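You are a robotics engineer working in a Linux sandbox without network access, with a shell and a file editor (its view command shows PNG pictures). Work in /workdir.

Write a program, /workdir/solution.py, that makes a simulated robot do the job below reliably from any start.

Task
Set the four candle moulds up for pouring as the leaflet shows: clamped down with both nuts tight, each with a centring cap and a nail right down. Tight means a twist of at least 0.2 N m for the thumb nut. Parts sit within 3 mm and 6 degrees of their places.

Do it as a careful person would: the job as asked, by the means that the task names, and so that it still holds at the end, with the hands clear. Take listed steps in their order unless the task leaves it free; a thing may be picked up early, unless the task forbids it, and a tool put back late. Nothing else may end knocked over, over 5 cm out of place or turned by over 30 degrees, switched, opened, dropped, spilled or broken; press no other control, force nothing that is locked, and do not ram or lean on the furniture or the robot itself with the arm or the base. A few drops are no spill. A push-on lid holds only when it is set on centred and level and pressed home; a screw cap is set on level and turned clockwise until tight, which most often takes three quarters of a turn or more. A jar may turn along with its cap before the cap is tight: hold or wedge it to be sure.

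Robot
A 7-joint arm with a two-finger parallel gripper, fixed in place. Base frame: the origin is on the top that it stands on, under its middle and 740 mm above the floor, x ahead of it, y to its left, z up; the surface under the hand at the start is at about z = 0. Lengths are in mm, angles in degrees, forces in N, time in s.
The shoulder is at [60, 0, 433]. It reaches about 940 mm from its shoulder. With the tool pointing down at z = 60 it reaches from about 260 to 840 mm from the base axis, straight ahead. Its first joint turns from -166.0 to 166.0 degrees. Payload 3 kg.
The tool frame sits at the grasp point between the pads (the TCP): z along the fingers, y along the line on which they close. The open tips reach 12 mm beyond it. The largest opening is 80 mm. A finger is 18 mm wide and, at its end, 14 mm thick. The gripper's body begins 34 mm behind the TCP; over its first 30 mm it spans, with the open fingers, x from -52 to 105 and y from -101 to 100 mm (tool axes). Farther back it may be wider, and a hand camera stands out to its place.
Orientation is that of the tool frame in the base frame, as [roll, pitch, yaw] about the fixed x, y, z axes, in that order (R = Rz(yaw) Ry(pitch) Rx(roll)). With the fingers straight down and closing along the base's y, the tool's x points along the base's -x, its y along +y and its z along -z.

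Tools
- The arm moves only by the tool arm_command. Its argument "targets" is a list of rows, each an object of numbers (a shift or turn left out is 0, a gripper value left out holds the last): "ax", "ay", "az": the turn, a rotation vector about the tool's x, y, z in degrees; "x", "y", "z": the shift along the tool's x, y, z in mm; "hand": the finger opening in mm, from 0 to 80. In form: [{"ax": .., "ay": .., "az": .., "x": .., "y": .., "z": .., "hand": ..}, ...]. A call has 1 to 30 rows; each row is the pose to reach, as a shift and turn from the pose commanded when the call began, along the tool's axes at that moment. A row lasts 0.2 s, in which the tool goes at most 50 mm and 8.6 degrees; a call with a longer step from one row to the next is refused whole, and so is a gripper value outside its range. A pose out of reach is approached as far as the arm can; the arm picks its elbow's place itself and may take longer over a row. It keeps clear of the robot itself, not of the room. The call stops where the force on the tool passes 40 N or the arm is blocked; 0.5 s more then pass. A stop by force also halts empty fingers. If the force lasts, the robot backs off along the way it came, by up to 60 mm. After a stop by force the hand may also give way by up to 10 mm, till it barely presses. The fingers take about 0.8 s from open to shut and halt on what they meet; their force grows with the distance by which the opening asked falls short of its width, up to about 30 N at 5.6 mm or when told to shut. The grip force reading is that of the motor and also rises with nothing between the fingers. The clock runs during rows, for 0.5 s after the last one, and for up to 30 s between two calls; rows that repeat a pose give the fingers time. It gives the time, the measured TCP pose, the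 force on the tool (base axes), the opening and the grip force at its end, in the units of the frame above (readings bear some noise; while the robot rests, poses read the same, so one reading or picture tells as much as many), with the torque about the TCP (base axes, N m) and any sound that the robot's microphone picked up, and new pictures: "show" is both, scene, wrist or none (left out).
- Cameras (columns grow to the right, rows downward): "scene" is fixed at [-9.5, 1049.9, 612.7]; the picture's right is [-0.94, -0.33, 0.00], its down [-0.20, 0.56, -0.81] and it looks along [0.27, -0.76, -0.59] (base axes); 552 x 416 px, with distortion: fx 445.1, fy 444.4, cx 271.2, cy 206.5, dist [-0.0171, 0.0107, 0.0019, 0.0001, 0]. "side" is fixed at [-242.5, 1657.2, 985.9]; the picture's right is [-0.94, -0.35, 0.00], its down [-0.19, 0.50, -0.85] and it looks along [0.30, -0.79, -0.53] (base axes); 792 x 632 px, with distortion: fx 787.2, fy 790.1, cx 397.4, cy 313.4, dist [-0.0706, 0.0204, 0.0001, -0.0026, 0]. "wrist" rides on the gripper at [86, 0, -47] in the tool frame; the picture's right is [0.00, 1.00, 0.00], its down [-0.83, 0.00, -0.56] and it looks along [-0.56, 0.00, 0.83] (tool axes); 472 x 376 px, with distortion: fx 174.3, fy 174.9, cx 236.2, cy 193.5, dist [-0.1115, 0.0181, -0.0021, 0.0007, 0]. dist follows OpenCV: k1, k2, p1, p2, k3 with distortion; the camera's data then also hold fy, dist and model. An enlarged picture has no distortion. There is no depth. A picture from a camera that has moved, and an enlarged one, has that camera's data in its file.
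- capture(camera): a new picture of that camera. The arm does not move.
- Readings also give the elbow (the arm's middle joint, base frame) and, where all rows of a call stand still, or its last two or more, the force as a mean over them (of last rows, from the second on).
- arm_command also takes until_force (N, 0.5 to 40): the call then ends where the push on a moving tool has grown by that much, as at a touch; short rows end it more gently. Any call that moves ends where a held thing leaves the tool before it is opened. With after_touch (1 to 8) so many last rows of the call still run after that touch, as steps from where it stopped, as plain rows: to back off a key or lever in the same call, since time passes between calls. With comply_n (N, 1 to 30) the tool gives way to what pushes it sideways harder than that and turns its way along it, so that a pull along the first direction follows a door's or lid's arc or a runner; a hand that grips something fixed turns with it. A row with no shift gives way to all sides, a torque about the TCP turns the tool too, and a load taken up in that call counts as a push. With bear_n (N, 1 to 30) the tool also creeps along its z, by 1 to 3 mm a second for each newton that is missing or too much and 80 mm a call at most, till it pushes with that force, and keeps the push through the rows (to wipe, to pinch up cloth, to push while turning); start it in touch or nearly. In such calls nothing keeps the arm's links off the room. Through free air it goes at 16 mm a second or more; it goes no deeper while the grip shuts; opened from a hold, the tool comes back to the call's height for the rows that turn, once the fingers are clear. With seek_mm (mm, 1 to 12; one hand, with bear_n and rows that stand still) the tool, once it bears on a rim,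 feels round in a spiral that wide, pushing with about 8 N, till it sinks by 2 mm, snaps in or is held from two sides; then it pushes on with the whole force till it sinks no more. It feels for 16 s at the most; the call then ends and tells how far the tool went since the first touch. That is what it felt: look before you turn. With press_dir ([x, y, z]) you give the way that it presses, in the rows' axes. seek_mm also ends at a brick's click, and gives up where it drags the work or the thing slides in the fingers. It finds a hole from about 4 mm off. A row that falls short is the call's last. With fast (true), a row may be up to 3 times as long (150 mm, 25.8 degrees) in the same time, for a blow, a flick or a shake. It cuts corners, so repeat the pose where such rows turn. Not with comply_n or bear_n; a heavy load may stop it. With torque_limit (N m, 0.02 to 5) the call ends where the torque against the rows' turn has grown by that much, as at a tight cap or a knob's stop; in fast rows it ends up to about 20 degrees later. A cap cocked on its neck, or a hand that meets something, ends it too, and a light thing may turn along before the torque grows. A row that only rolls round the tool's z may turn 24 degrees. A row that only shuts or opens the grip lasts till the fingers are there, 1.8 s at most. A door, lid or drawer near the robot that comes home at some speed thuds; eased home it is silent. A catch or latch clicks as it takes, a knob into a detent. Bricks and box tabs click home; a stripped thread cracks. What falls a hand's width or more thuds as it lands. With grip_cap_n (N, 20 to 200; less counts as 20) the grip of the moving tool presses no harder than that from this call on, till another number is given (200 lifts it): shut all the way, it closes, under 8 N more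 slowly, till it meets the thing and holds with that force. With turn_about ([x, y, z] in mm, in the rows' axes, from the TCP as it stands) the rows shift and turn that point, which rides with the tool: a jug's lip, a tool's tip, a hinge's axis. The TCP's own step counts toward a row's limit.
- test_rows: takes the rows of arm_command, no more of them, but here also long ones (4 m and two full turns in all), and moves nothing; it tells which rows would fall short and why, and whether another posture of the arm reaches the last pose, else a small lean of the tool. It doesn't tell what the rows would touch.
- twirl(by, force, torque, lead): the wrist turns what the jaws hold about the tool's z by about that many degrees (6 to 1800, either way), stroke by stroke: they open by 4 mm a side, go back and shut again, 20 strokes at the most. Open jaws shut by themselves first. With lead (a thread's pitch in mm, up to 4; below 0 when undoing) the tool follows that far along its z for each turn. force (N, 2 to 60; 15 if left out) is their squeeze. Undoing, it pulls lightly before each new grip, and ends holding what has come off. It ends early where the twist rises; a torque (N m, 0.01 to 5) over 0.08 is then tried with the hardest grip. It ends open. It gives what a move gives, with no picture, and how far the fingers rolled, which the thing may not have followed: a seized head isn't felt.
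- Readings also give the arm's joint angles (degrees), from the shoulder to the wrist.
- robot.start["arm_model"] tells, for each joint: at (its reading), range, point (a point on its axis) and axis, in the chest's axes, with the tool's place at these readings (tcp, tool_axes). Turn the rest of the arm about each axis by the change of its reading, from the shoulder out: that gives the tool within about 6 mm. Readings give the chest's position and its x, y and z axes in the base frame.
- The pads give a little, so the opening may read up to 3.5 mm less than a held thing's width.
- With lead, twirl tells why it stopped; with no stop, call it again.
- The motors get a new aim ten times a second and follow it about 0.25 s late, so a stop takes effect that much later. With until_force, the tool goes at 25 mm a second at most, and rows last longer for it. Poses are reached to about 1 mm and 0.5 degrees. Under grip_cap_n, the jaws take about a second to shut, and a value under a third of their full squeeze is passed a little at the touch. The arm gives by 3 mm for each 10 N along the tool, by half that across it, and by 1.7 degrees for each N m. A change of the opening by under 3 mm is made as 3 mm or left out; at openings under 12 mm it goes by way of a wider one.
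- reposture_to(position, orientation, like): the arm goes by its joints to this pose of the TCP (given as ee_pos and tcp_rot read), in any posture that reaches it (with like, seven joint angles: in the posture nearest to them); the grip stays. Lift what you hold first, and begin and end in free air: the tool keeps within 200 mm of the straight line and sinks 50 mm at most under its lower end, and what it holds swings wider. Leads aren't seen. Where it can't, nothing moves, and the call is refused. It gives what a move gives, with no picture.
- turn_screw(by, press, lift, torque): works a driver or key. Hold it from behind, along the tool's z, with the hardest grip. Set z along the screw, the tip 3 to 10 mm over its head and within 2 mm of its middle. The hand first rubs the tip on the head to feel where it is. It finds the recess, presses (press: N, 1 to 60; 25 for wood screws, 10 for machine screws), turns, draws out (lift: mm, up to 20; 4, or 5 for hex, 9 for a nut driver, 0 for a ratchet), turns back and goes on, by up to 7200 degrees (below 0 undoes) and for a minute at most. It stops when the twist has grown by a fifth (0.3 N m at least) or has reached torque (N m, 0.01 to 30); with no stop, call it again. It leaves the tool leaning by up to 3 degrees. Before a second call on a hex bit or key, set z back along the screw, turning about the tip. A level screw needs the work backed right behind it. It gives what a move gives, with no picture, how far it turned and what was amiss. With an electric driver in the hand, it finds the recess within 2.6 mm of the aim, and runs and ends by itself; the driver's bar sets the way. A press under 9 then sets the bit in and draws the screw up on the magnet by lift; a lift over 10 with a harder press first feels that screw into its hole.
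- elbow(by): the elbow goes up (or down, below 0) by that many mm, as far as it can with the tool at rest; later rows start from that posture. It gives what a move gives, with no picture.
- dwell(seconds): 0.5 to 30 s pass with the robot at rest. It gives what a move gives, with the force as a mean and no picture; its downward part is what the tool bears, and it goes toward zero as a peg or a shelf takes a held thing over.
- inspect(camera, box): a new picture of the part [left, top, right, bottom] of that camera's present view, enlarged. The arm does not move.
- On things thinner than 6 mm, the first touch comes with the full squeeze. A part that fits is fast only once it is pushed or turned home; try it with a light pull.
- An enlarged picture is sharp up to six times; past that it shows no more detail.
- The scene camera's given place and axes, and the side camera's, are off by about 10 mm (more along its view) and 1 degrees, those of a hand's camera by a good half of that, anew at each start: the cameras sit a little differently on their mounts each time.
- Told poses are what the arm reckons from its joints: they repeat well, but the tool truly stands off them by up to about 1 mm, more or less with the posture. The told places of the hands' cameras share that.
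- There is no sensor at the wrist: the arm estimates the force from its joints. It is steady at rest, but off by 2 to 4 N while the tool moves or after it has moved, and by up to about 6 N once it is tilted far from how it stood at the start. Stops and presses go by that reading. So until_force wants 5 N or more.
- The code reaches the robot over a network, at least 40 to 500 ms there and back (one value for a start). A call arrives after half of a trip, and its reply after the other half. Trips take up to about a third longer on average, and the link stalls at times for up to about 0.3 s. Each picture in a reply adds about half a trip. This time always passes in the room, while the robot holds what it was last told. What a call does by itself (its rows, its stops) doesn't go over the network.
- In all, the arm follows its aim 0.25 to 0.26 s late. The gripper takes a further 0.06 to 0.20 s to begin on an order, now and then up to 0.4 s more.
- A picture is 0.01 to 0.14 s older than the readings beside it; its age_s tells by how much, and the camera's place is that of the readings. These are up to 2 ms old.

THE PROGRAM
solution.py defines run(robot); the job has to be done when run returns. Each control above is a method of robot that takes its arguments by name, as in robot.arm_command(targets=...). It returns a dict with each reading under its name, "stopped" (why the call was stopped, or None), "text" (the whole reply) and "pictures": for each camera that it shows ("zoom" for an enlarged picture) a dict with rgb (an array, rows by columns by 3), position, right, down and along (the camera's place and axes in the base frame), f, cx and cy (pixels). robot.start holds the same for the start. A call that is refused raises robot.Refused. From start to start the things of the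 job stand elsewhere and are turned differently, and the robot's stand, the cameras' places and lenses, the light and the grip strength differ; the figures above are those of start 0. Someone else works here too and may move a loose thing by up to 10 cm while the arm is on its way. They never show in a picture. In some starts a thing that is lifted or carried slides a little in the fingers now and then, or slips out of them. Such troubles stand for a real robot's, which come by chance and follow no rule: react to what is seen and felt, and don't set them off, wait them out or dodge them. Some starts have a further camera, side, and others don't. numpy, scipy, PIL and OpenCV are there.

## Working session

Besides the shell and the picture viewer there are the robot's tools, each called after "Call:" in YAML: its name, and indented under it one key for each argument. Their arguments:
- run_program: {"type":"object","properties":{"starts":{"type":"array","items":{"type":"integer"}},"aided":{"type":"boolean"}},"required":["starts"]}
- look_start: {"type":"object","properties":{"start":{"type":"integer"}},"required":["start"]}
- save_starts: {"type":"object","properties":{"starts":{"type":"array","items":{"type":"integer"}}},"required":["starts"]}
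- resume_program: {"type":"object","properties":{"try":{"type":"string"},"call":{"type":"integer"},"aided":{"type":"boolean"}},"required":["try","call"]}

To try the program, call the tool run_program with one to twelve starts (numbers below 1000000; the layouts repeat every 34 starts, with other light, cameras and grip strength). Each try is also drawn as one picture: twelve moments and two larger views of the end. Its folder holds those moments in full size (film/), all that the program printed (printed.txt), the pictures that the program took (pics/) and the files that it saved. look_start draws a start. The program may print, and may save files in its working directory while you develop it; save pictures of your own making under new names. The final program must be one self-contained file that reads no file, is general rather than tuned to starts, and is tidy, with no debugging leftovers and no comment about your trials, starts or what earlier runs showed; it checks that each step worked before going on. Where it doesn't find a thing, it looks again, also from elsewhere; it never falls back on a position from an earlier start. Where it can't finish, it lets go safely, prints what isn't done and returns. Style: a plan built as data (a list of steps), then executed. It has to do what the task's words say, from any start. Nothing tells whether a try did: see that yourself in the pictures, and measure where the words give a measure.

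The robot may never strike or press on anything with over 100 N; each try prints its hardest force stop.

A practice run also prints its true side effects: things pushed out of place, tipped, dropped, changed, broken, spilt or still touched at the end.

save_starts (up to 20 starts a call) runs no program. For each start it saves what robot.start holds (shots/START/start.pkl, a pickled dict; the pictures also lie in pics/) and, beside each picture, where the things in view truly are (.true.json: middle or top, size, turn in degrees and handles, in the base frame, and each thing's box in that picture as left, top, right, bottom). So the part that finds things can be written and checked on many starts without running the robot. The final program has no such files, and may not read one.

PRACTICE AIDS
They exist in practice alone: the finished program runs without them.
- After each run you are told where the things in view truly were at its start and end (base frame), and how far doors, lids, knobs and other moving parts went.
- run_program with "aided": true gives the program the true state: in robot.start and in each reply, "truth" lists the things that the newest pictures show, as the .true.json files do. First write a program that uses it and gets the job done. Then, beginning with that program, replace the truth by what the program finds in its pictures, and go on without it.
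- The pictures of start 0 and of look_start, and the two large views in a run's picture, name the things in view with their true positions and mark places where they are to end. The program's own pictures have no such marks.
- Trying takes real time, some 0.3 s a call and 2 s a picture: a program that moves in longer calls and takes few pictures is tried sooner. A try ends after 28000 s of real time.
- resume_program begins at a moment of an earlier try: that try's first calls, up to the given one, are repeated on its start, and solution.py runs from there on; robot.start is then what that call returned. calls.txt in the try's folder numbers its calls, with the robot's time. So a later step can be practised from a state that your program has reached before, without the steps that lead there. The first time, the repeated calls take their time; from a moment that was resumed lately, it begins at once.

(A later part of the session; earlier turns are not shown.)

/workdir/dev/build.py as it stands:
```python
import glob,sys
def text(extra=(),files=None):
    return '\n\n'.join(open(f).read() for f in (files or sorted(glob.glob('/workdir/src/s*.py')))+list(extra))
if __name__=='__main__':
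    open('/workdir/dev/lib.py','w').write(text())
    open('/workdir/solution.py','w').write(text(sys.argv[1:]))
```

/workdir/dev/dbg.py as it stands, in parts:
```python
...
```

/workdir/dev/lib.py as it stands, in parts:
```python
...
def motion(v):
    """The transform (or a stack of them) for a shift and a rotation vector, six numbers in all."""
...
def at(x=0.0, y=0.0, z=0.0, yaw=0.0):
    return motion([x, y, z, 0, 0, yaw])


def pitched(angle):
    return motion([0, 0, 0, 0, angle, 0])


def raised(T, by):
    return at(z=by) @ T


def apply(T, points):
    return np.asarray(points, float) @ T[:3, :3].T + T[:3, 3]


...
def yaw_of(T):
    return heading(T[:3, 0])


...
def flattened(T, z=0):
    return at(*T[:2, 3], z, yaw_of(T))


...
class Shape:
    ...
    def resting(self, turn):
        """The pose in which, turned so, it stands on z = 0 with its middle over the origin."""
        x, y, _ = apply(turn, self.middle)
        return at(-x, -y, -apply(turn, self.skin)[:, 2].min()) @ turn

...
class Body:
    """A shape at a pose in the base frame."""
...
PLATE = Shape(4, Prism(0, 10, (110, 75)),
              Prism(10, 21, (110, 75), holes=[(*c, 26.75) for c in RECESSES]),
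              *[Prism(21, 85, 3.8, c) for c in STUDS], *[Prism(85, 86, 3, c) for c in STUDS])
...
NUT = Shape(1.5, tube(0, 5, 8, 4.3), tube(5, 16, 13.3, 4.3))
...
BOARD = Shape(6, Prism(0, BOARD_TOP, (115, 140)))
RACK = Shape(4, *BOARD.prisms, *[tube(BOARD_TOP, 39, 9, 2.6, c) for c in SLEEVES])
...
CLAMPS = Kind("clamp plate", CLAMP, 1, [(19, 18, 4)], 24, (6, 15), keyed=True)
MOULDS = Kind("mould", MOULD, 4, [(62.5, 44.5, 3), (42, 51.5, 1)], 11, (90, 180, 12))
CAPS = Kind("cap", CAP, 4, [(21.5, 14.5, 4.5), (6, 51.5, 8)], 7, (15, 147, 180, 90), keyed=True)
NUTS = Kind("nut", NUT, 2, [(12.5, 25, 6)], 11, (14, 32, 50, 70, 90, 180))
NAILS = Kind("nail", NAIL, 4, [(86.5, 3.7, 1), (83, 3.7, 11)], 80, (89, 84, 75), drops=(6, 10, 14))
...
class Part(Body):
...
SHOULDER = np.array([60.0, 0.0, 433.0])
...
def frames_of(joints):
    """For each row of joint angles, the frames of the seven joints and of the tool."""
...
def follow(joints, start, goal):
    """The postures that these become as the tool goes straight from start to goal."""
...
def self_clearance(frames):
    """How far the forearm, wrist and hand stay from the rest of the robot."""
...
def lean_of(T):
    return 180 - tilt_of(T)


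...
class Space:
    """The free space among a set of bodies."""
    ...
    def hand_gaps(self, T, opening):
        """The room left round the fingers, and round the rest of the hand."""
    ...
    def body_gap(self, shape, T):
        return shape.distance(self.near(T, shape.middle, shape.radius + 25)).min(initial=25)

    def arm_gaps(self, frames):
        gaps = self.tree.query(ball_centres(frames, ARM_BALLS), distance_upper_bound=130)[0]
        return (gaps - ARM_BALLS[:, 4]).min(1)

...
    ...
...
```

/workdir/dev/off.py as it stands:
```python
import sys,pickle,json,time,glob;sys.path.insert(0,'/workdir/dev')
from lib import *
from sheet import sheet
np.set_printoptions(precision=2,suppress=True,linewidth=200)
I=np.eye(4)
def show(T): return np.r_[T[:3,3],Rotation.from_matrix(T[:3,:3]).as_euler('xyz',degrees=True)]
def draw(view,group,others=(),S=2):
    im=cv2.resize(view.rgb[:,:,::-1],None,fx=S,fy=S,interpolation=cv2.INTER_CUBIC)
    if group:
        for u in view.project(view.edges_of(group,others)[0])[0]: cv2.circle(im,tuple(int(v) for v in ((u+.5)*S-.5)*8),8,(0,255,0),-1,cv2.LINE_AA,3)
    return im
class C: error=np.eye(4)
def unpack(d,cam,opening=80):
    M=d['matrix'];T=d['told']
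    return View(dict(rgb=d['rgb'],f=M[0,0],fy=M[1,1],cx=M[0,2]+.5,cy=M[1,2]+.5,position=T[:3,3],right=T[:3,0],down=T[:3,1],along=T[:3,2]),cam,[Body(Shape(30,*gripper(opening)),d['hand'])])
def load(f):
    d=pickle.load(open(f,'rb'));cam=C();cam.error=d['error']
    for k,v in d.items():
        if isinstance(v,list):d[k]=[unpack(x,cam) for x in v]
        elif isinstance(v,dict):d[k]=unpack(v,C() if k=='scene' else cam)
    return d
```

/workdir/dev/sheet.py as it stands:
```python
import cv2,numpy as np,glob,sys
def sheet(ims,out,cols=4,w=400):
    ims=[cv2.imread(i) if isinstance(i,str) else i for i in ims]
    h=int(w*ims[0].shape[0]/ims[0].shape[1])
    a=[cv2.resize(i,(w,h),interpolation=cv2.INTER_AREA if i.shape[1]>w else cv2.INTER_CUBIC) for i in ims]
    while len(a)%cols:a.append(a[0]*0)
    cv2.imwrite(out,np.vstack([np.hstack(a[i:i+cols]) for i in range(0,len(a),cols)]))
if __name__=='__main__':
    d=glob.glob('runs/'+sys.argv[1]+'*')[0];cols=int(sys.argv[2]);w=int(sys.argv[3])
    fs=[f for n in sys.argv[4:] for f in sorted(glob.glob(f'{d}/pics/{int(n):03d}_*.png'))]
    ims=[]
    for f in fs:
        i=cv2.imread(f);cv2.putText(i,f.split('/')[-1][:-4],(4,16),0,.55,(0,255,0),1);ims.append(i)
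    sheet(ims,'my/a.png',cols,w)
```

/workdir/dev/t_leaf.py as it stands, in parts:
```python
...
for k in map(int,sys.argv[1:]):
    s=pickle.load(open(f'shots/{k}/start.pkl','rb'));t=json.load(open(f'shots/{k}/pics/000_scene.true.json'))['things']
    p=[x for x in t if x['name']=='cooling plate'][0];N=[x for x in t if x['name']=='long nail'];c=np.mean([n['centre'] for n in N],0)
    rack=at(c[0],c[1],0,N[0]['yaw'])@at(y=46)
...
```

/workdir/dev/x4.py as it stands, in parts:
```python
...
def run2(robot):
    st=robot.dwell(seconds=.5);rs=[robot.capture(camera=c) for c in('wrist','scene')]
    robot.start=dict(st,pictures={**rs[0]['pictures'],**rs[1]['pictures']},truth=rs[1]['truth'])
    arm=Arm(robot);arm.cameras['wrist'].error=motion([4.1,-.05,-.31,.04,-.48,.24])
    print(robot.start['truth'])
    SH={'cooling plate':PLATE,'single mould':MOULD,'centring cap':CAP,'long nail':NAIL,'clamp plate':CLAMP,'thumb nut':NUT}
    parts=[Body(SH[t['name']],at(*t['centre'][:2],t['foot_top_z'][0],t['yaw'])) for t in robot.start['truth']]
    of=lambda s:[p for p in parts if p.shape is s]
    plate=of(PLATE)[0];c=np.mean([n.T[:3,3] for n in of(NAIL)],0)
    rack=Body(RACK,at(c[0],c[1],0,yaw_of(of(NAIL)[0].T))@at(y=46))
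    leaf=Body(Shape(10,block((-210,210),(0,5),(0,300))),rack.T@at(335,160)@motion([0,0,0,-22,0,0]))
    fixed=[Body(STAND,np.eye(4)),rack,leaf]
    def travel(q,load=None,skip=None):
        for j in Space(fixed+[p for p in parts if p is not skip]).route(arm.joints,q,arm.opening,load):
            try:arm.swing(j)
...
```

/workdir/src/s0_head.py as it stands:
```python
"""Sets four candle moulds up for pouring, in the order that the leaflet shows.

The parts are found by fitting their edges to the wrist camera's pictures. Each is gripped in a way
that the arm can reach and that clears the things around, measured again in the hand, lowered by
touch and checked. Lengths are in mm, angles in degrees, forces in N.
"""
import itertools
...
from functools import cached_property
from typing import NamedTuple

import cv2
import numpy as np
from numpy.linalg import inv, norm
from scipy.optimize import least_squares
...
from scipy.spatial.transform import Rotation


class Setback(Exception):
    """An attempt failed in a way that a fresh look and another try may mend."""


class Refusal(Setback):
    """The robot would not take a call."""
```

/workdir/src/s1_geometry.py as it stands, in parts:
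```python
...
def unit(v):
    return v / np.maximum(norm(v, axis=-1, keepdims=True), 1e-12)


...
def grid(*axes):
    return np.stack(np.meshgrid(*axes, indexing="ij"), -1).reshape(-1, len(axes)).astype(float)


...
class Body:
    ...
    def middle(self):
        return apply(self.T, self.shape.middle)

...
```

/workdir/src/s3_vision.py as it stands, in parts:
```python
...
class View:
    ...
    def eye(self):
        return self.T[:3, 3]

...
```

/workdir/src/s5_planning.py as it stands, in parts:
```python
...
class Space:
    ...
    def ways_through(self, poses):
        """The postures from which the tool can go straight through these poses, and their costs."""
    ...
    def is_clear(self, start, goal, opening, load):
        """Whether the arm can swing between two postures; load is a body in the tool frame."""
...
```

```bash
ORIGIN = np.eye(4)


class Bench:
    """What is known of the things round the robot, and the looking that keeps it true."""

    def __init__(self, arm):
        self.arm = arm
        self.fixtures, self.boards, self.fences = [Body(STAND, ORIGIN)], [], []
        self.plate, self.fitted, self.loose = None, {}, []

    @property
    def assembly(self):
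        return [self.plate, *self.fitted.values()] if self.plate else []

    def bodies(self, *without):
        return [body for body in self.fixtures + self.boards + self.assembly + self.loose
                if body not in without]

    def space(self, *without):
        return Space(self.bodies(*without) + self.fences)

    def missing(self, kind):
        parts = [*self.loose, *self.fitted.values(), self.arm.load]
        return kind.number - sum(part.kind is kind for part in parts if part)

    def travel(self, joints):
        if joints is None:
            raise Setback("the arm can't get there")
        for stage in self.space().route(self.arm.joints, joints, self.arm.opening, self.arm.load):
            self.arm.swing(stage)

    def stand_over(self, point, distance, side):
        """Brings the camera over a point; side 0 has it look from the robot's side."""
        if not self.arm.load:
            self.arm.set_opening(80)
        sight_line = self.arm.mount[:3, 3] + distance * pitched(-20)[:3, 2]
        side += heading(SHOULDER - point)
        options = [(abs(yaw) / 40 + abs(lean) / 20,
                    [at(*point, side + yaw) @ FINGERS_DOWN @ pitched(lean) @ at(*-sight_line)], None)
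                   for yaw in spread(165, 15) for lean in (0, 15, -15, 30, -30)]
        self.travel(self.space().cheapest(options, self.arm.opening, self.arm.joints)[1])

    def spot_plate(self):
        """Finds the cooling plate roughly, with whichever camera shows it."""
        spots = square(SHOULDER, 850, 7)
        spots = spots[abs(norm((spots - SHOULDER)[:, :2], axis=1) - 500) < 350]
        rests = [at(yaw=yaw) for yaw in range(0, 180, 6)]
        for name in sorted(self.arm.cameras):
            found = sightings([self.arm.glance(name)], [Body(PLATE, ORIGIN)], rests, spots, 7,
                              most=3, rise=15)
            if found and found[0][0] > 0.58:
                self.plate = Body(PLATE, flattened(found[0][1]))
                return
        self.arm.lift(50)
        raise Setback("no camera shows the cooling plate")

    def find_assembly(self, views, half, rise=1):
        """Searches these views for the cooling plate with all that is on it."""
        last = self.plate.T
        found = sightings(views, [body.moved(inv(last)) for body in self.assembly],
                          [at(yaw=yaw_of(last) + yaw) for yaw in spread(90, 4)],
                          square(last[:2, 3], half, 5), 5, self.fixtures, most=3, rise=rise)
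        return found[0] if found else (0, last)

    def put_assembly(self, T):
        change = flattened(T) @ inv(self.plate.T)
        for body in self.assembly:
            body.T = change @ body.T

    def find_boards(self, views):
        self.boards = []
        for shape, period in ((RACK, 360), (BOARD, 180)):
            rests = [at(yaw=yaw) for yaw in range(0, period, 4)]
            spots = square(self.plate.middle, 360, 6)
            spots = spots[self.fixtures[0].distance(spots + 80 * UP) > 60]
            found = [Body(shape, flattened(T)) for share, T in
                     sightings(views, [Body(shape, ORIGIN)], rests, spots, 6, self.bodies())
                     if share > 0.4]
            found = [board for board in found if not any(map(board.overlaps, self.bodies()))]
            if not found:
                raise Setback("a board of parts wasn't found")
            self.boards.append(found[0])

    def fence_off(self, views):
        """Keeps the arm off the leaflet, the walls and whatever lies beyond the boards."""
        rack = self.boards[0].T
        corners = apply(inv(rack), np.vstack([board.skin for board in self.boards]))
        (left, front, _), (right, back, _) = corners.min(0), corners.max(0)
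        lean = motion([0, 0, 0, 62, 0, 0])
        slope = Shape(8, block((left, right), (0, 300), (-1, 0)))
        beyond = [block((left - 300, right + 230), (back + 210, back + 220), (0, 900)),
                  block((right + 220, right + 230), (front - 500, back + 220), (0, 900)),
                  block((right + 100, right + 220), (front - 60, back), (0, 100)),
                  block((left - 300, left - 110), (front, back), (0, 50))]
        self.fences = [Body(slope, rack @ at(y=back + 25) @ lean), Body(Shape(10, *beyond), rack)]
        rests = [at(yaw=yaw_of(rack) + yaw) @ LEAFLET.resting(lean) for yaw in spread(21, 3)]
        spots = apply(rack, grid(np.arange(left, right, 8), back + np.arange(30, 160, 8), [0]))
        self.fences += [Body(LEAFLET, T) for share, T in
                        sightings(views, [Body(LEAFLET, ORIGIN)], rests, spots, 8, most=4)[:1]
                        if share > CERTAIN]

    def survey(self):
        """Finds the plate, the boards and the parts, and learns how the wrist camera sits."""
        arm, wide, close, tiles = self.arm, [], [], []
        self.plate, self.boards, self.fences, self.loose = None, [], [], []
        arm.lift(max(330 - arm.T[2, 3], 1))
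        self.spot_plate()
        for side in (-110, 0, 110):
            self.stand_over(self.plate.T[:3, 3], 400, side)
            wide.append(arm.enlarge([0, 0, *arm.camera.size]))
            close.append(arm.look(around([self.plate], 50)))
        self.put_assembly(self.find_assembly(close, 80, rise=10)[1])
        calibrate(arm.camera, close, self.plate, self.fixtures)
        if support(close, [self.plate], self.fixtures) < LIKELY:
            arm.camera.error = ORIGIN
            raise Setback("the cooling plate isn't where it seemed to be")
        self.find_boards(wide)
        self.fence_off(wide)
        for side in (120, 0, -120):
            self.stand_over(self.plate.T[:3, 3], 215, side)
            close.append(arm.look(around([self.plate], 10)))
        for board, side in zip(self.boards * 2, (-70, 70, 70, -70)) if False else (
                (self.boards[0], -70), (self.boards[0], 70), (self.boards[1], 70), (self.boards[1], -70)):
            self.stand_over(board.T[:3, 3], 330, side)
            close.append(arm.look(around([self.plate], 10)))
            tiles += arm.look_closely(around([board], 35))
        calibrate(arm.camera, close, self.plate, self.fixtures)
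        if support(close, [self.plate], self.fixtures) < CERTAIN:
            raise Setback("the pictures of the cooling plate don't agree")
        for board in self.boards:
            board.T = refine(tiles, [board], board.T, [3, 3, 0, 0, 0, 1], 5) @ board.T
        self.take_stock(tiles, [board.middle for board in self.boards], 200)

    def discover(self, kind, views, centres, half, tilts, least):
        """Adds the missing parts of a kind that these views show lying at one of these tilts."""
        step = max(min(3, half / 8), kind.shape.radius / 22)
        spots = np.vstack([footings(self.bodies(), centre, half, step) for centre in centres])
        for share, T in sightings(views, [Body(kind.shape, ORIGIN)], kind.rests(tilts, step), spots,
                                  step, self.bodies(), most=10 + 4 * self.missing(kind)):
            part = Part(kind, T)
            if share > least and self.missing(kind) and not any(map(part.overlaps, self.bodies())):
                self.loose.append(part)

    def take_stock(self, views, centres, half):
        """Forgets the parts that these views show to be gone, and searches them for missing ones."""
        for part in list(self.loose):
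            others = self.bodies(part)
            in_sight = sum(len(view.edges_of([part], others)[0]) for view in views) > 80
            if in_sight and ratings(views, [part], ORIGIN[None], 1.5, others)[0] < LIKELY:
                self.loose.remove(part)
        for kind in filter(self.missing, KINDS):
            self.discover(kind, views, centres, half, [0], CERTAIN)
        for kind in filter(self.missing, KINDS):
            known = len(self.loose)
            self.discover(kind, views, centres, half, [0, *kind.tilts], LIKELY)
            for part in self.loose[known:]:
                self.examine(part)

    def examine(self, part):
        """Makes sure of a part, and of how it lies, from near by."""
        views = []
        for side in (-100, 0, 100):
            self.stand_over(part.middle, 170 + part.shape.radius, side)
            views.append(self.arm.look(around([part], 20)))
        self.loose.remove(part)
        self.discover(part.kind, views, [part.middle], 12, [0, *part.kind.tilts], 0.58)

    def search(self, kind):
        """Looks for missing parts: under the hand, then over the whole kit and round it."""
        places = [self.arm.T, self.plate.T, *(board.T for board in self.boards)]
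        for distance, sides in ((330, (-70, 70)), (430, (0, 150))):
            for place in places:
                centre, views = place[:3, 3] * [1, 1, 0], []
                for side in sides:
                    self.stand_over(centre, distance, side)
                    views += self.arm.look_closely(square(centre, distance / 2, 50))
                self.take_stock(views, [centre], 0.6 * distance)
                if not self.missing(kind):
                    return

    def sight(self, part):
        """Corrects a loose part's pose from where the hand is; forgets it if it isn't there."""
        tip = 5 if tilt_of(part.T) > 5 else 0.7
        turn = np.degrees(2 / part.shape.radius) * (part.kind.keyed or tip > 1)
        change, share = locate([self.arm.look(around([part], 12))], [part], at(*part.middle),
                               [6, 6, 0, 0, 0, turn], [3, 3, 0.5, tip, tip, turn], self.bodies(part))
        if share < LIKELY:
            self.loose.remove(part)
            raise Setback(f"the {part.kind.name} isn't where it was")
        part.T = change @ part.T
        return change

    def sight_assembly(self, view, place):
        """Corrects the plate's pose from a view of a place on it; gives the change at that place."""
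        others = self.bodies(*self.assembly)
        change, share = locate([view], self.assembly, place, [4, 4, 0, 0, 0, 1],
                               [2, 2, 1, 0, 0, 0.4], others)
        if share < LIKELY:
            views = []
            for side in (-70, 70):
                self.stand_over(self.plate.T[:3, 3], 380, side)
                views.append(self.arm.look(around([self.plate], 100)))
            share, T = self.find_assembly(views, 130)
            if share > LIKELY:
                self.put_assembly(T)
            raise Setback("the cooling plate isn't where it was")
        self.put_assembly(change @ self.plate.T)
        return change
E
python3 - <<'E'
s=open('/workdir/src/s7_bench.py').read()
a=s.index('        for board, side in zip(');b=s.index('            self.stand_over(board.T')
c=s.index('        calibrate(arm.camera, close, self.plate, self.fixtures)\n        if support(close, [self.plate], self.fixtures) < CERTAIN')
s=s[:a]+'''        for board, sides in zip(self.boards, ((-70, 70), (70, -70))):
            for side in sides:
'''+''.join('    '+l+'\n' for l in s[b:c].splitlines())+s[c:]
open('/workdir/src/s7_bench.py','w').write(s)
E
cat > src/s8_job.py <<'E'
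# ----------------------------------------------------------------------------------------- the job

HOVER = 60  # How high over a grip the hand stops to look.
SPARE = 13  # How much wider than a part the fingers open.
CLAMP_TOP, PITCH, TWIST = 68, 1.25, 0.4


class Seat(NamedTuple):
    """Where a part belongs, in the cooling plate's frame."""

    name: str
    kind: Kind
    T: np.ndarray


def landings(goals, grip, hover):
    """The options for lowering a part onto one of the (cost, pose) goals with this grip."""
    return [(cost + lean_cost(goal @ grip), [raised(goal @ grip, hover), goal @ grip], goal)
            for cost, goal in goals if lean_of(goal @ grip) < 85]


class Fitter:
    """The steps of the job. Each may be run again after a setback."""

    def __init__(self, robot):
        self.arm = Arm(robot)
        self.bench = Bench(self.arm)

    def survey(self):
        self.bench.survey()

    def seat_goals(self, seat):
        yaws = (0, 180) if seat.kind.keyed else range(0, 360, 15)
        return [(drop / 10, self.bench.plate.T @ seat.T @ at(z=drop, yaw=yaw))
                for drop in seat.kind.drops for yaw in yaws]

    def free_goals(self, kind, tilt, without=None):
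        """Poses in which a part can be laid down at this tilt, clear of the others."""
        bodies, room = self.bench.bodies(without), kind.shape.radius
        spots = footings(bodies, self.bench.plate.middle, 360, 30)
        spots = spots[spots[:, 2] < 15]
        rim = Prism(0, 1, room + 10).skin(8) * [1, 1, 0]
        kit = Delaunay(around(self.bench.boards, 0)[:, :2])
        spots = np.reshape([spot for spot in spots if kit.find_simplex((spot + rim)[:, :2]).min() >= 0
                            and clearance(bodies, spot + rim - UP).max() < 0
                            and clearance(bodies, spot + 1.5 * rim + 12 * UP).min() > 0
                            and clearance(bodies, spot + rim + 2 * UP).min() > 0], (-1, 3))
        ease = -abs(norm((spots - SHOULDER)[:, :2], axis=1) - 400)
        return [(0, at(*spots[k], yaw) @ kind.shape.resting(pitched(tilt)))
                for k in peaks(ease, spots, 90, 4) for yaw in range(0, 360, 30)]

    def goal_sets(self, seat, part):
        """The seat, and then the places where a part may be put down to be taken anew."""
        yield self.seat_goals(seat)
        if seat.kind is not NAILS:
            yield self.free_goals(seat.kind, 0, part)
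        if tilt_of(part.T) > 100:
            yield self.free_goals(seat.kind, 90, part) + self.free_goals(seat.kind, -90, part)

    def best_grasp(self, part, goals):
        """The posture, pose and width of the best grasp that can bring a part to one of the goals."""
        space, bound, best = self.bench.space(part), np.inf, None
        for cost, T, width in grasps(part, self.bench.bodies(part)):
            option = cost, [raised(T, HOVER), raised(T, HOVER / 3), T], None
            cost, first, _ = space.cheapest([option], width + SPARE, self.arm.joints, bound)
            if first is not None:
                options = landings(goals, inv(part.T) @ T, part.kind.entry + 22)
                cost, last, _ = space.cheapest([(cost + c, *rest) for c, *rest in options],
                                               width + SPARE, first, bound)
                if last is not None:
                    bound, best = cost - 0.05, (first, T, width)
        return best

    def pick(self, seat):
        """Takes up a part for this seat."""
        arm, bench, kind = self.arm, self.bench, seat.kind
        if bench.missing(kind):
            bench.search(kind)
        parts = sorted((part for part in bench.loose if part.kind is kind),
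                       key=lambda part: (tilt_of(part.T) > 5, -norm(part.middle - SHOULDER)))
        plans = ((part, self.best_grasp(part, goals))
                 for part in parts for goals in self.goal_sets(seat, part))
        part, plan = next((choice for choice in plans if choice[1]), (None, None))
        if not part:
            raise Setback(f"no {kind.name} was found that the hand can take")
        joints, grasp, width = plan
        bench.travel(joints)
        arm.set_opening(width + SPARE)
        grasp = bench.sight(part) @ grasp
        arm.move(raised(grasp, HOVER - 15))
        if arm.feel(grasp, 8):
            raise Setback(f"the fingers met something on the way to the {kind.name}")
        arm.set_opening(0)
        if abs(arm.opening - width) > min(3, width / 2):
            arm.set_opening(max(width, arm.opening) + SPARE)
            raise Setback(f"the fingers didn't close on the {kind.name}")
        bench.loose.remove(part)
        arm.load, arm.load_width = Part(kind, inv(grasp) @ part.T), width
        arm.lift(HOVER)

    def carry(self, goals):
        """Brings the held part over the easiest of these goals and gives that one, if there is any."""
        arm = self.arm
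        options = landings(goals, inv(arm.load.T), arm.load.kind.entry + 22)
        _, joints, goal = self.bench.space().cheapest(options, arm.load_width + SPARE, arm.joints)
        if goal is not None:
            self.bench.travel(joints)
        return goal

    def sight_load(self, view):
        """Measures how the part sits in the fingers."""
        arm, part = self.arm, self.arm.load.moved(self.arm.T)
        view.screens = view.screens[:1]
        axis, closing = part.T[:3, 2], arm.T[:3, 1]
        across = unit(np.cross(closing, axis))
        pads = pose(np.c_[across, np.cross(axis, across), axis], apply(arm.T, PAD_MIDDLE * UP))
        turn = 1.5 * arm.load.kind.keyed
        for spans in ([3, 0, 3, 0, 2, 0], [9, 0, 12, 0, 20, 2 * turn]):
            change, share = locate([view], [part], pads, spans, [2, 1, 2, 1, 2, turn])
            if share > 0.6:
                break
        if share > 0.4:
            arm.load.T = inv(arm.T) @ change @ part.T
        view.screens = arm.screens()

    def let_go(self):
        """Opens the fingers and leaves the part where it is."""
        arm = self.arm
        part, arm.load = Part(arm.load.kind, arm.T @ arm.load.T), None
        self.bench.loose.append(part)
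        arm.set_opening(arm.load_width + SPARE - 3)
        arm.lift(HOVER - 15)
        return part

    def put_down(self, tilts):
        """Lays the held part on a free spot, at the first of these tilts that the arm can manage."""
        arm, kind = self.arm, self.arm.load.kind
        for tilt in tilts:
            goal = self.carry(self.free_goals(kind, tilt))
            if goal is not None:
                self.sight_load(arm.look(around([arm.load.moved(arm.T)], 12)))
                arm.move(raised(goal @ inv(arm.load.T), 15))
                arm.feel(raised(arm.aim, -20), 6, step=2.5)
                self.let_go().T = goal
                return
        raise Setback(f"there is no place to put the {kind.name} down")

    def insert(self, seat, goal):
        """Lines the held part up over its seat and lowers it by touch."""
        arm, kind = self.arm, seat.kind
        for _ in range(3):
            mouth = square(goal[:2, 3], 25, 25, [goal[2, 3] + kind.entry - 10])
            view = arm.look(np.vstack([around([arm.load.moved(arm.T)], 12), mouth]))
            self.sight_load(view)
            goal = self.bench.sight_assembly(view, goal) @ goal
            tool = goal @ inv(arm.load.T)
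            if norm(motion_of(inv(arm.T) @ raised(tool, kind.entry + 22))) < 4:
                break
            arm.feel(raised(tool, kind.entry + 22), 10)
        arm.move(raised(tool, kind.entry + 6))
        touched = arm.feel(raised(tool, 0 if kind is NAILS else -3), 7, step=2.5)
        if touched and 1.5 < arm.T[2, 3] - tool[2, 3] < kind.entry - 2:
            arm.feel(raised(tool, -6), 18, step=2.5)
        short = arm.T[2, 3] - tool[2, 3]
        if short > 2.5:
            arm.lift(kind.entry + 22 - short)
            raise Setback(f"the {kind.name} stopped {short:.0f} mm above its seat")
        return goal

    def offset(self, part, place, view):
        """How far a part is seen to be from a place, in mm and in degrees."""
        tips = [2, 2, 3 * part.kind.keyed]
        change, share = locate([view], [part], at(*part.middle), [3, 3, 6, 0, 0, 0], [2, 2, 3, *tips],
                               self.bench.bodies(part))
        if share < LIKELY:
            return np.inf, np.inf
        part.T = change @ part.T
        miss = inv(place) @ part.T
        turn = abs(wrapped(yaw_of(miss), 180)) * part.kind.keyed
        return norm(apply(miss, part.shape.middle) - part.shape.middle), max(tilt_of(miss), turn)

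    def fit(self, seat):
        """Puts a part on its seat, after setting it down for a better grip if need be."""
        arm, bench = self.arm, self.bench
        for _ in range(3):
            if not arm.load:
                self.pick(seat)
            goal = self.carry(self.seat_goals(seat))
            if goal is not None:
                break
            self.put_down((89, -89) if seat.kind is NAILS else (0, 90, -90))
        else:
            raise Setback("no grip reaches the seat")
        goal = self.insert(seat, goal)
        part = self.let_go()
        place = part.T = flattened(goal, seat.T[2, 3])
        distance, angle = self.offset(part, place, arm.look(around([part], 12)))
        if distance > 2.5 + max(seat.kind.drops) or angle > 5:
            raise Setback(f"the {seat.kind.name} sits {distance:.0f} mm and {angle:.0f} degrees off")
        bench.loose.remove(part)
        bench.fitted[seat.name] = Part(seat.kind, place)

    def hover_over(self, seat, height, opening, rolls=((),)):
        """Brings the upright hand over a fitted part; gives the pose with its pads at that height."""
        arm, bench, part = self.arm, self.bench, self.bench.fitted[seat.name]
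        poses = [part.T @ grip_pose(height, yaw) for yaw in range(0, 360, 15)]
        options = [(rank, [raised(T, HOVER - 15), T, *(T @ at(yaw=roll) for roll in way)], T)
                   for T in poses for rank, way in enumerate(rolls)]
        _, joints, T = bench.space(part).cheapest(options, opening, arm.joints)
        bench.travel(joints)
        arm.set_opening(opening)
        T = bench.sight_assembly(arm.look(around([part], 35)), part.T) @ T
        arm.move(raised(T, 25))
        return T

    def nut_gap(self, seat):
        """Measures how high a nut stands over the clamp plate."""
        nut = self.bench.fitted[seat.name]
        change, share = locate([self.arm.look(around([nut], 8))], [nut], nut.T, [1.5, 1.5, 9, 0, 0, 0],
                               [0.5, 0.5, 5, 0, 0, 0], self.bench.bodies(nut))
        if share < LIKELY:
            raise Setback("the nut isn't seen on its stud")
        nut.T = flattened(nut.T, (change @ nut.T)[2, 3])
        return nut.T[2, 3] - CLAMP_TOP

    def take_nut(self, seat):
        """Lowers the open fingers round a nut on its stud."""
        T = self.hover_over(seat, 14, 38, rolls=((-70, 70), (-40, 40), (-20, 20), ()))
        before = self.bench.fitted[seat.name].T[2, 3] - CLAMP_TOP
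        gap = self.nut_gap(seat)
        if self.arm.feel(raised(T, gap - before), 8):
            raise Setback("the fingers met something on the way to the nut")
        return gap

    def run_down(self, seat):
        """Turns a nut till it nearly touches; pulled tight alone it would tip the clamp plate."""
        gap = self.take_nut(seat)
        for _ in range(8):
            if gap < 1:
                return self.arm.lift(HOVER - 15)
            self.arm.call("twirl", by=float(min(360 * (gap - 0.6) / PITCH, 900)), force=15,
                          torque=TWIST, lead=PITCH)
            gap = self.nut_gap(seat)
        raise Setback(f"the nut is still {gap:.1f} mm over the clamp plate")

    def tighten(self, seat):
        self.take_nut(seat)
        for _ in range(3):
            reply = self.arm.call("twirl", by=400, force=25, torque=TWIST, lead=PITCH)
            if "torque asked" in (reply["stopped"] or "") and self.nut_gap(seat) < 1:
                return self.arm.lift(HOVER - 15)
        raise Setback("the nut didn't come tight")

    def press(self, seat):
        """Pushes a nail home with the shut fingertips, and feels that its head is low enough."""
        T = self.hover_over(seat, 109, 0)
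        self.arm.feel(raised(T, -8), 12, step=2.5)
        proud = self.arm.T[2, 3] - T[2, 3]
        self.arm.lift(HOVER - 15)
        if abs(proud) > 2:
            raise Setback(f"the nail's head is {proud:.0f} mm off its height")

    def check(self):
        """Looks the finished set-up over from two sides."""
        bench, views = self.bench, []
        for side in (-70, 70):
            bench.stand_over(bench.plate.middle, 260, side)
            views.append(self.arm.look(around(bench.assembly, 10)))
        bench.sight_assembly(views[-1], bench.plate.T)
        amiss = [name for name, part in bench.fitted.items() if part.kind is not MOULDS
                 and ratings(views, [part], ORIGIN[None], 1, bench.bodies(part))[0] < LIKELY]
        if amiss:
            raise Setback("not seen in place: " + ", ".join(amiss))

    def stand_back(self):
        """Takes an empty hand straight up out of whatever it is in."""
        arm = self.arm
        if not arm.load and arm.T[2, 3] < 150:
            arm.feel(raised(arm.T, 150 - arm.T[2, 3]), 15)

    def give_up(self):
        """Puts down whatever is held and takes the hand away."""
        if self.arm.load:
            with suppress(Setback):
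                self.put_down((89, -89) if self.arm.load.kind is NAILS else (0, 90, -90))
        if self.arm.load:
            self.arm.feel(raised(self.arm.T, -self.arm.T[2, 3]), 6)
            self.let_go()
        self.stand_back()


def seats(kind, places, z):
    return [Seat(f"{kind.name} {k + 1}", kind, at(*place, z)) for k, place in enumerate(places)]


def build_plan():
    """The job as a list of (what it is called, step, arguments)."""
    moulds, caps, nails = (seats(kind, RECESSES, z) for kind, z in
                           ((MOULDS, 10), (CAPS, 71.2), (NAILS, 14)))
    clamp, nuts = Seat(CLAMPS.name, CLAMPS, at(z=62)), seats(NUTS, STUDS, 75.4)
    return [("find the parts", Fitter.survey, ()),
            *((f"fit {seat.name}", Fitter.fit, (seat,)) for seat in [*moulds, clamp, *nuts]),
            *((f"run {seat.name} down", Fitter.run_down, (seat,)) for seat in nuts[::-1]),
            *((f"tighten {seat.name}", Fitter.tighten, (seat,)) for seat in nuts * 2),
            *((f"fit {seat.name}", Fitter.fit, (seat,)) for seat in caps + nails),
            *((f"press {seat.name} home", Fitter.press, (seat,)) for seat in nails),
            ("check the set-up", Fitter.check, ())]


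def attempt(fitter, name, step, arguments, tries=6):
    """Runs a step till it works; tells whether it did."""
    for k in range(tries):
        try:
            if k:
                fitter.stand_back()
            step(fitter, *arguments)
            return True
        except Setback as setback:
            print(f"{name}: {setback}")
    return False


def run(robot):
    fitter, plan = Fitter(robot), build_plan()
    for done, entry in enumerate(plan):
        if not attempt(fitter, *entry):
            attempt(fitter, "let go", Fitter.give_up, (), tries=2)
            print("Not done: " + ", ".join(name for name, _, _ in plan[done:]))
            return
    print("The moulds are ready for pouring.")
E
sed -i 's/^import itertools$/import itertools\nfrom contextlib import suppress/; s/from scipy.spatial import cKDTree/from scipy.spatial import Delaunay, cKDTree/' src/s0_head.py
cat > dev/dbg.py <<'E'
import time, pickle, sys, traceback
np.set_printoptions(precision=2,suppress=True,linewidth=200)
NC=[0]
_log=open('log.txt','w');_print=print
def log(*a): _print(*a,file=_log,flush=True)
def print(*a): log('!!',*a);_print(f'#{NC[0]}',*a)
def show(T): return np.r_[T[:3,3],Rotation.from_matrix(T[:3,:3]).as_euler('xyz',degrees=True)].round(1)
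class Proxy:
    def __init__(s,r):s.r=r;s.start=r.start;s.Refused=r.Refused
    def __getattr__(s,control):
        def f(**a):
            NC[0]+=1
            try:r=getattr(s.r,control)(**a)
            except s.Refused as e:
                log(f'#{NC[0]} REFUSED',control,e,np.array(a.get('like',0)));raise
            if 'ee_pos' in r:
                extra=[l for l in r['text'].split('\n') if l.split(':')[0] not in ('time_s','ee_pos','tcp_rot','ft_force','torque','width','grasp_force','joint angles','elbow',"joints allow a turn about the tool's z of",'chest position','chest axes','mean force','stopped','stops so far')]
                o={k:(np.round(v,2).tolist()) for k,v in a.items() if k not in('targets','position','orientation','like')}
                if 'targets' in a:o['to']=[round(v) for v in a['targets'][-1].values()]
                if 'like' in a:o['dq']=int(abs(np.array(r['joint angles'])-a['like']).max())
                log(f'#{NC[0]}',control[:5],o,'t',r['time_s'],r['ee_pos'],'F',r['ft_force'],'w',r['width'],r['grasp_force'],np.round(r['joint angles']).astype(int).tolist() if control!='arm_command' else '',r['torque'] if control=='twirl' or 'torque_limit' in a else '',(r['stopped'] or '').split(';')[0],extra or '')
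            return r
        return f
def draw(view,group,others=(),name=None,S=2):
    im=cv2.resize(view.rgb[:,:,::-1],None,fx=S,fy=S,interpolation=cv2.INTER_CUBIC)
    for u in view.project(view.edges_of(group,others)[0])[0]: cv2.circle(im,tuple(int(v) for v in ((u+.5)*S-.5)*8),10,(0,255,0),-1,cv2.LINE_AA,3)
    if name: cv2.imwrite(f'd{NC[0]:04d}_{name}.jpg',im,[1,70])
    return im
_locate=locate
def locate(views,group,frame,spans,play,others=(),*a,**k):
    ch,s=_locate(views,group,frame,spans,play,others,*a,**k);who=sys._getframe(1).f_code.co_name
    if who!='sightings':
        log('  ',who,'#%d'%NC[0],'%.2f'%s,motion_of(inv(frame)@ch@frame).round(1),show(ch@group[0].T))
        if s<.62:draw(views[0],[b.moved(ch) for b in group],others,who)
    return ch,s
_sightings=sightings
def sightings(views,group,rests,*a,**k):
    t=time.process_time();f=_sightings(views,group,rests,*a,**k);n=[n for n,v in globals().items() if v is group[0].shape][0]
    log('   sightings',n,len(rests),'%.0fs'%(time.process_time()-t),*['%.2f %s %d;'%(s,apply(T,group[0].shape.middle).round().astype(int),tilt_of(T)) for s,T in f[:5]]);return f
_calibrate=calibrate
def calibrate(c,v,p,o):
    _calibrate(c,v,p,o);log('   cal',motion_of(c.error),show(p.T),np.array([support([x],[p],o) for x in v]))
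_best=Fitter.best_grasp
def best(self,part,goals):
    t=time.process_time();r=_best(self,part,goals)
    log('   grasp',part.kind.name,part.middle.round(),'tilt %d'%tilt_of(part.T),len(goals),'%.0fs'%(time.process_time()-t),r and ('lean %d'%lean_of(r[1]),show(inv(part.T)@r[1]).tolist(),r[2]));return r
Fitter.best_grasp=best
_attempt=attempt
SHAPES={id(v):n for n,v in list(globals().items()) if isinstance(v,Shape)}
STATES=[]
def snapshot(f,name):
    b=f.bench;p=lambda x:x and (SHAPES.get(id(x.shape)) or (x.shape.step,[vars(q) for q in x.shape.prisms]),x.T)
    STATES.append(dict(name=name,call=NC[0],error=f.arm.camera.error,joints=f.arm.joints,plate=p(b.plate),fitted={k:p(v) for k,v in b.fitted.items()},load=p(f.arm.load),width=f.arm.load_width,**{k:[p(x) for x in getattr(b,k)] for k in('boards','fences','loose')}))
    pickle.dump(STATES,open('states.pkl','wb'))
def attempt(f,name,*a,**k):
    log('==',name,'#%d'%NC[0]);snapshot(f,name);return _attempt(f,name,*a,**k)
_run=run
def run(robot):
    try:_run(Proxy(robot))
    except Exception:print(traceback.format_exc()[-900:])
E
python3 dev/build.py dev/dbg.py; wc -l solution.py dev/lib.py
```

```text
  1609 solution.py
  1547 dev/lib.py
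  3156 total
```

```bash
cd /workdir; cat > dev/mock.py <<'E'
from off import *
import lib,traceback
KN={'single mould':MOULDS,'centring cap':CAPS,'long nail':NAILS,'clamp plate':CLAMPS,'thumb nut':NUTS}
class R:
    class Refused(Exception):pass
    def __init__(s,k):
        s.start=pickle.load(open(f'shots/{k}/start.pkl','rb'));s.q=np.array(s.start['joint angles'],float);s.w=80;s.swings=0;s.deg=0
    def rep(s,**k):
        T=frames_of(s.q)[0,7];return {'ee_pos':T[:3,3],'tcp_rot':show(T)[3:],'joint angles':s.q,'width':s.w,'stopped':None,**k}
    def reposture_to(s,like,**k): s.deg+=abs(s.q-like).max();s.q=np.array(like);s.swings+=1;return s.rep()
    def arm_command(s,targets,**k):
        r=targets[-1];T=frames_of(s.q)[0,7];s.q=follow(s.q,T,T@motion([r[a] for a in('x','y','z','ax','ay','az')]))[0]
        if 'hand' in r: s.w=r['hand'] or max(s.w-SPARE,0)
        return s.rep()
    def twirl(s,**k):return s.rep(stopped='torque asked')
def make(k):
    r=R(k);f=Fitter(r);b=f.bench;t=json.load(open(f'shots/{k}/pics/000_scene.true.json'))['things']
    N=[x for x in t if x['name']=='long nail'];c=np.mean([n['centre'] for n in N],0);rack=at(c[0],c[1],0,N[0]['yaw'])@at(y=46)
    Cs=[x for x in t if x['name']=='centring cap'];y=np.median([x['yaw'] for x in Cs])
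    mid=np.median([apply(at(*x['centre'][:2],0,y),o) for x,o in zip(Cs,[(82,100,0),(0,100,0),(-82,100,0),(-82,5,0)])],0)
    b.boards=[Body(RACK,rack),Body(BOARD,at(*mid,y))];b.fence_off([])
    for x in t:
        if x['name']=='cooling plate':b.plate=Body(PLATE,at(*x['centre'][:2],0,x['yaw']))
        elif x['tilt']>5:b.loose.append(Part(KN[x['name']],at(*x['centre'][:2],0,yaw_of(rack)-90+(k%5-2)*5)@NUT.resting(pitched(x['tilt']))))
        else:b.loose.append(Part(KN[x['name']],at(*x['centre'][:2],x['foot_top_z'][0],x['yaw'])))
    r.q=follow(r.q,f.arm.T,raised(f.arm.T,50))[0];f.arm.reading=r.rep()
    f.arm.look=lambda *a,**k:None;b.sight=lambda *a,**k:I;b.sight_assembly=lambda *a,**k:I;f.sight_load=lambda *a:None;f.offset=lambda *a:(0,0)
    def gap(seat):n=b.fitted[seat.name];n.T=flattened(n.T,68);return 0
    f.nut_gap=gap
    return r,f
if __name__=='__main__':
  for k in map(int,sys.argv[1:]):
    r,f=make(k);o=[];t0=time.time();bg=f.best_grasp
    def best(part,goals):
        p=bg(part,goals);o.append(part.kind.name[:2]+('%d'%lean_of(p[1]) if p else 'X')+('w' if p and p[2]>50 else ''));return p
    f.best_grasp=best
    for name,step,a in build_plan()[1:-1]:
        try:step(f,*a)
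        except Setback as e:
            if 'off its height' in str(e):continue
            o.append(f'FAIL {name}: {e}');break
        except Exception:o.append(traceback.format_exc()[-500:]);break
    print(k,' '.join(x for x in o if x[2:]!='0'),'|',r.swings,int(r.deg),'%.0fs'%(time.time()-t0),flush=True)
E
export OMP_NUM_THREADS=1 OPENBLAS_NUM_THREADS=1; (timeout 500 python3 dev/mock.py 0 6 1 > my/o1.txt 2>&1 & timeout 500 python3 dev/mock.py 21 17 > my/o2.txt 2>&1; wait); cat my/o1.txt my/o2.txt
```

```text
0 FAIL fit mould 3: the arm has no clear way there | 5 170 8s
6 nu44 nu14 FAIL fit cap 1: the arm has no clear way there | 37 1520 45s
1 FAIL fit mould 3: the arm has no clear way there | 5 164 7s
21 FAIL fit clamp plate: the arm has no clear way there | 14 528 20s
17 FAIL fit mould 3: the arm has no clear way there | 8 436 18s
```

```bash
cd /workdir; cat > dev/t6.py <<'E'
from mock import *
_route=Space.route
def route(self,start,goal,opening,load):
    try:return _route(self,start,goal,opening,load)
    except Setback:
        for q in np.linspace(start,goal,5):
            F=frames_of(q);T=F[0,7];print(q.round(),show(T).round(),self_clearance(F),self.arm_gaps(F),np.array(self.hand_gaps(T,opening)),load and self.body_gap(load.shape,T@load.T))
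        raise
Space.route=route
for k in map(int,sys.argv[1:]):
  r,f=make(k)
  for name,step,a in build_plan()[1:-1]:
    try:step(f,*a)
    except Setback as e:
        if 'off its height' in str(e):continue
        print(name,e);break
E
python3 dev/t6.py 0 1 21
```

```text
[ 65.  13. -12. 166.  61.   3.  98.] [297. 179. 134. 180.  -0.  74.] [52.82] [inf] [25. 25.] 25.0
[ 70.  15. -11. 163.  57.   3.  95.] [287. 221. 129. 180.  -0.  87.] [52.82] [inf] [25. 25.] 25.0
[ 74.  18. -10. 160.  52.   4.  92.] [269. 262. 123. 180.  -0. 101.] [52.82] [inf] [24.65 25.  ] 1.0521131201833427
[ 79.  20.  -9. 157.  48.   4.  88.] [246. 301. 116. 180.  -0. 114.] [52.82] [inf] [17.85 25.  ] -3.531690805655739
[ 83.  23.  -8. 154.  44.   5.  85.] [ 215.  337.  108. -180.    0.  127.] [52.82] [inf] [20.83 25.  ] 21.999999999999776
fit mould 3 the arm has no clear way there
[ 15.  14. -17. 164.  58.   5.  95.] [ 356.  -90.  134. -180.   -0.   25.] [52.82] [inf] [25. 25.] 25.0
[ 19.  16. -14. 163.  59.   4.  93.] [373. -50. 129. 180.   0.  34.] [52.82] [inf] [25. 25.] 25.0
[ 24.  18. -11. 161.  59.   3.  91.] [383.  -7. 123. 180.   0.  44.] [52.82] [inf] [24.33 25.  ] 1.853062151921229
[ 29.  19.  -8. 159.  60.   3.  89.] [387.  40. 116. 180.   0.  53.] [52.82] [inf] [18.77 25.  ] -3.014847938714336
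[ 34.  21.  -5. 158.  60.   2.  87.] [384.  87. 108. 180.   0.  62.] [52.82] [inf] [25. 25.] 21.999999999999968
fit mould 3 the arm has no clear way there
[58. 52. -1. 93.  1. 35. 55.] [ 425.  571.   91.  180.    0. -178.] [52.82] [inf] [25. 25.] 2.7789306838889587
[ 68.  44.  -8. 109.  17.  29.  64.] [ 365.  528.   95. -180.   -3.  163.] [52.82] [inf] [25. 25.] -0.7119246668537045
[ 78.  35. -15. 126.  33.  23.  74.] [ 324.  461.  105. -179.   -4.  140.] [52.82] [inf] [22.39 25.  ] -2.7013506652908887
[ 88.  27. -22. 143.  50.  16.  83.] [ 291.  372.  118. -179.   -3.  116.] [52.82] [inf] [20.64 25.  ] 0.16544243471838627
[ 98.  19. -30. 160.  66.  10.  93.] [257. 261. 130. 180.   0.  91.] [52.82] [inf] [25. 25.] 21.99999999999997
fit clamp plate the arm has no clear way there
```

```bash
cd /workdir; cat > dev/t7.py <<'E'
from mock import *
_c=Space.is_clear
def c(self,a,b,o,load):
    r=_c(self,a,b,o,load)
    if not r:
        F=frames_of(np.linspace(a,b,20));print(F[0,7,:3,3].round(),F[-1,7,:3,3].round(),b.round(),self_clearance(F).min().round(),self.arm_gaps(F).min(),min(min(self.hand_gaps(T,o)) for T in F[:,7]),load and min(self.body_gap(load.shape,T@load.T) for T in F[:,7]))
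    return r
Space.is_clear=c
r,f=make(0)
for name,step,a in build_plan()[1:4]:
    print(name);step(f,*a)
E
python3 dev/t7.py 2>&1 | tail -22 | cut -c1-150
```

```text
fit mould 3
[297. 179. 134.] [215. 337. 108.] [ 83.  23.  -8. 154.  44.   5.  85.] 53.0 inf 16.73065669945089 -3.4588692177448017
[297. 179. 134.] [215. 337. 134.] [ 92.  17. -18. 157.  37.   8.  91.] 53.0 inf 25.0 -3.147219084980268
[268. 263. 154.] [215. 337. 134.] [ 92.  17. -18. 157.  37.   8.  91.] 53.0 inf 25.0 -3.100370661522703
[297. 179. 134.] [215. 337. 134.] [ 92.  17. -18. 157.  37.   8.  91.] 53.0 inf 25.0 -3.147219084980268
[330. 342. 154.] [215. 337. 134.] [ 92.  17. -18. 157.  37.   8.  91.] 53.0 inf 25.0 6.656739463327973
[297. 179. 134.] [215. 337. 134.] [ 92.  17. -18. 157.  37.   8.  91.] 53.0 inf 25.0 -3.147219084980268
Traceback (most recent call last):
  File "/workdir/dev/t7.py", line 11, in <module>
    print(name);step(f,*a)
                ~~~~^^^^^^
  File "/workdir/dev/lib.py", line 1405, in fit
    goal = self.carry(self.seat_goals(seat))
  File "/workdir/dev/lib.py", line 1324, in carry
    self.bench.travel(joints)
    ~~~~~~~~~~~~~~~~~^^^^^^^^
  File "/workdir/dev/lib.py", line 1036, in travel
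    for stage in self.space().route(self.arm.joints, joints, self.arm.opening, self.arm.load):
                 ~~~~~~~~~~~~~~~~~~^^^^^^^^^^^^^^^^^^^^^^^^^^^^^^^^^^^^^^^^^^^^^^^^^^^^^^^^^^
  File "/workdir/dev/lib.py", line 892, in route
    raise Setback("the arm has no clear way there")
lib.Setback: the arm has no clear way there
```

```bash
cd /workdir; python3 - <<'E'
s=open('src/s5_planning.py').read()
a=s.index('    def route(')
s=s[:a]+'''    def stopovers(self, start, goal):
        """Postures above the two ends of a swing and above its middle."""
        level = frames_of([start, goal])[:, 7, 2, 3].max()
        for joints in np.linspace(start, goal, 3):
            T = frames_of(joints)[0, 7]
            for rise, out in grid((5, 35, 70, 120, 190), (0, 50, -50, 120)):
                shift = at(*out * unit(T[:2, 3] - SHOULDER[:2]), level + rise - T[2, 3])
                choices, costs = self.ways_through([shift @ T])
                if len(choices):
                    yield choices[np.argmin(costs + norm(choices - joints, axis=1) / 10)]

    def route(self, start, goal, opening, load):
        """Postures that lead clear of everything to the goal, over a higher way where need be."""
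        if self.is_clear(start, goal, opening, load):
            return [goal]
        nodes = np.array([start, goal, *self.stopovers(start, goal)])
        lengths = norm(nodes[:, None] - nodes, axis=2) + 8 * (1 - np.eye(len(nodes)))
        queue, reached = [(0, 0, (0,))], set()
        while queue:
            _, length, way = heapq.heappop(queue)
            end = way[-1]
            if end in reached or end and not self.is_clear(*nodes[list(way[-2:])], opening, load):
                continue
            if end == 1:
                return nodes[list(way[1:])]
            reached.add(end)
            for k in set(range(len(nodes))) - reached:
                longer = length + lengths[end, k]
                heapq.heappush(queue, (longer + lengths[k, 1], longer, (*way, k)))
        raise Setback("the arm has no clear way there")
'''
open('src/s5_planning.py','w').write(s)
E
sed -i 's/^import itertools$/import heapq\nimport itertools/' src/s0_head.py; python3 dev/build.py dev/dbg.py
export OMP_NUM_THREADS=1 OPENBLAS_NUM_THREADS=1; (timeout 550 python3 dev/mock.py 0 6 1 > my/o1.txt 2>&1 & timeout 550 python3 dev/mock.py 21 17 > my/o2.txt 2>&1; wait); cat my/o1.txt my/o2.txt
```

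```text
0 nu15 caX caX ca15 caX caX ca24 caX caX FAIL fit cap 4: no cap was found that the hand can take | 39 1844 55s
6 nu44 nu14 caX caX caX caX ca15 caX caX FAIL fit cap 4: no cap was found that the hand can take | 38 1844 66s
1 ca35 | 56 2520 46s
21 nu44 ca24 caX caX ca24 caX caX FAIL fit cap 4: no cap was found that the hand can take | 45 1991 66s
17 nu15 ca15 ca15 caX caX FAIL fit cap 4: no cap was found that the hand can take | 39 1753 66s
```

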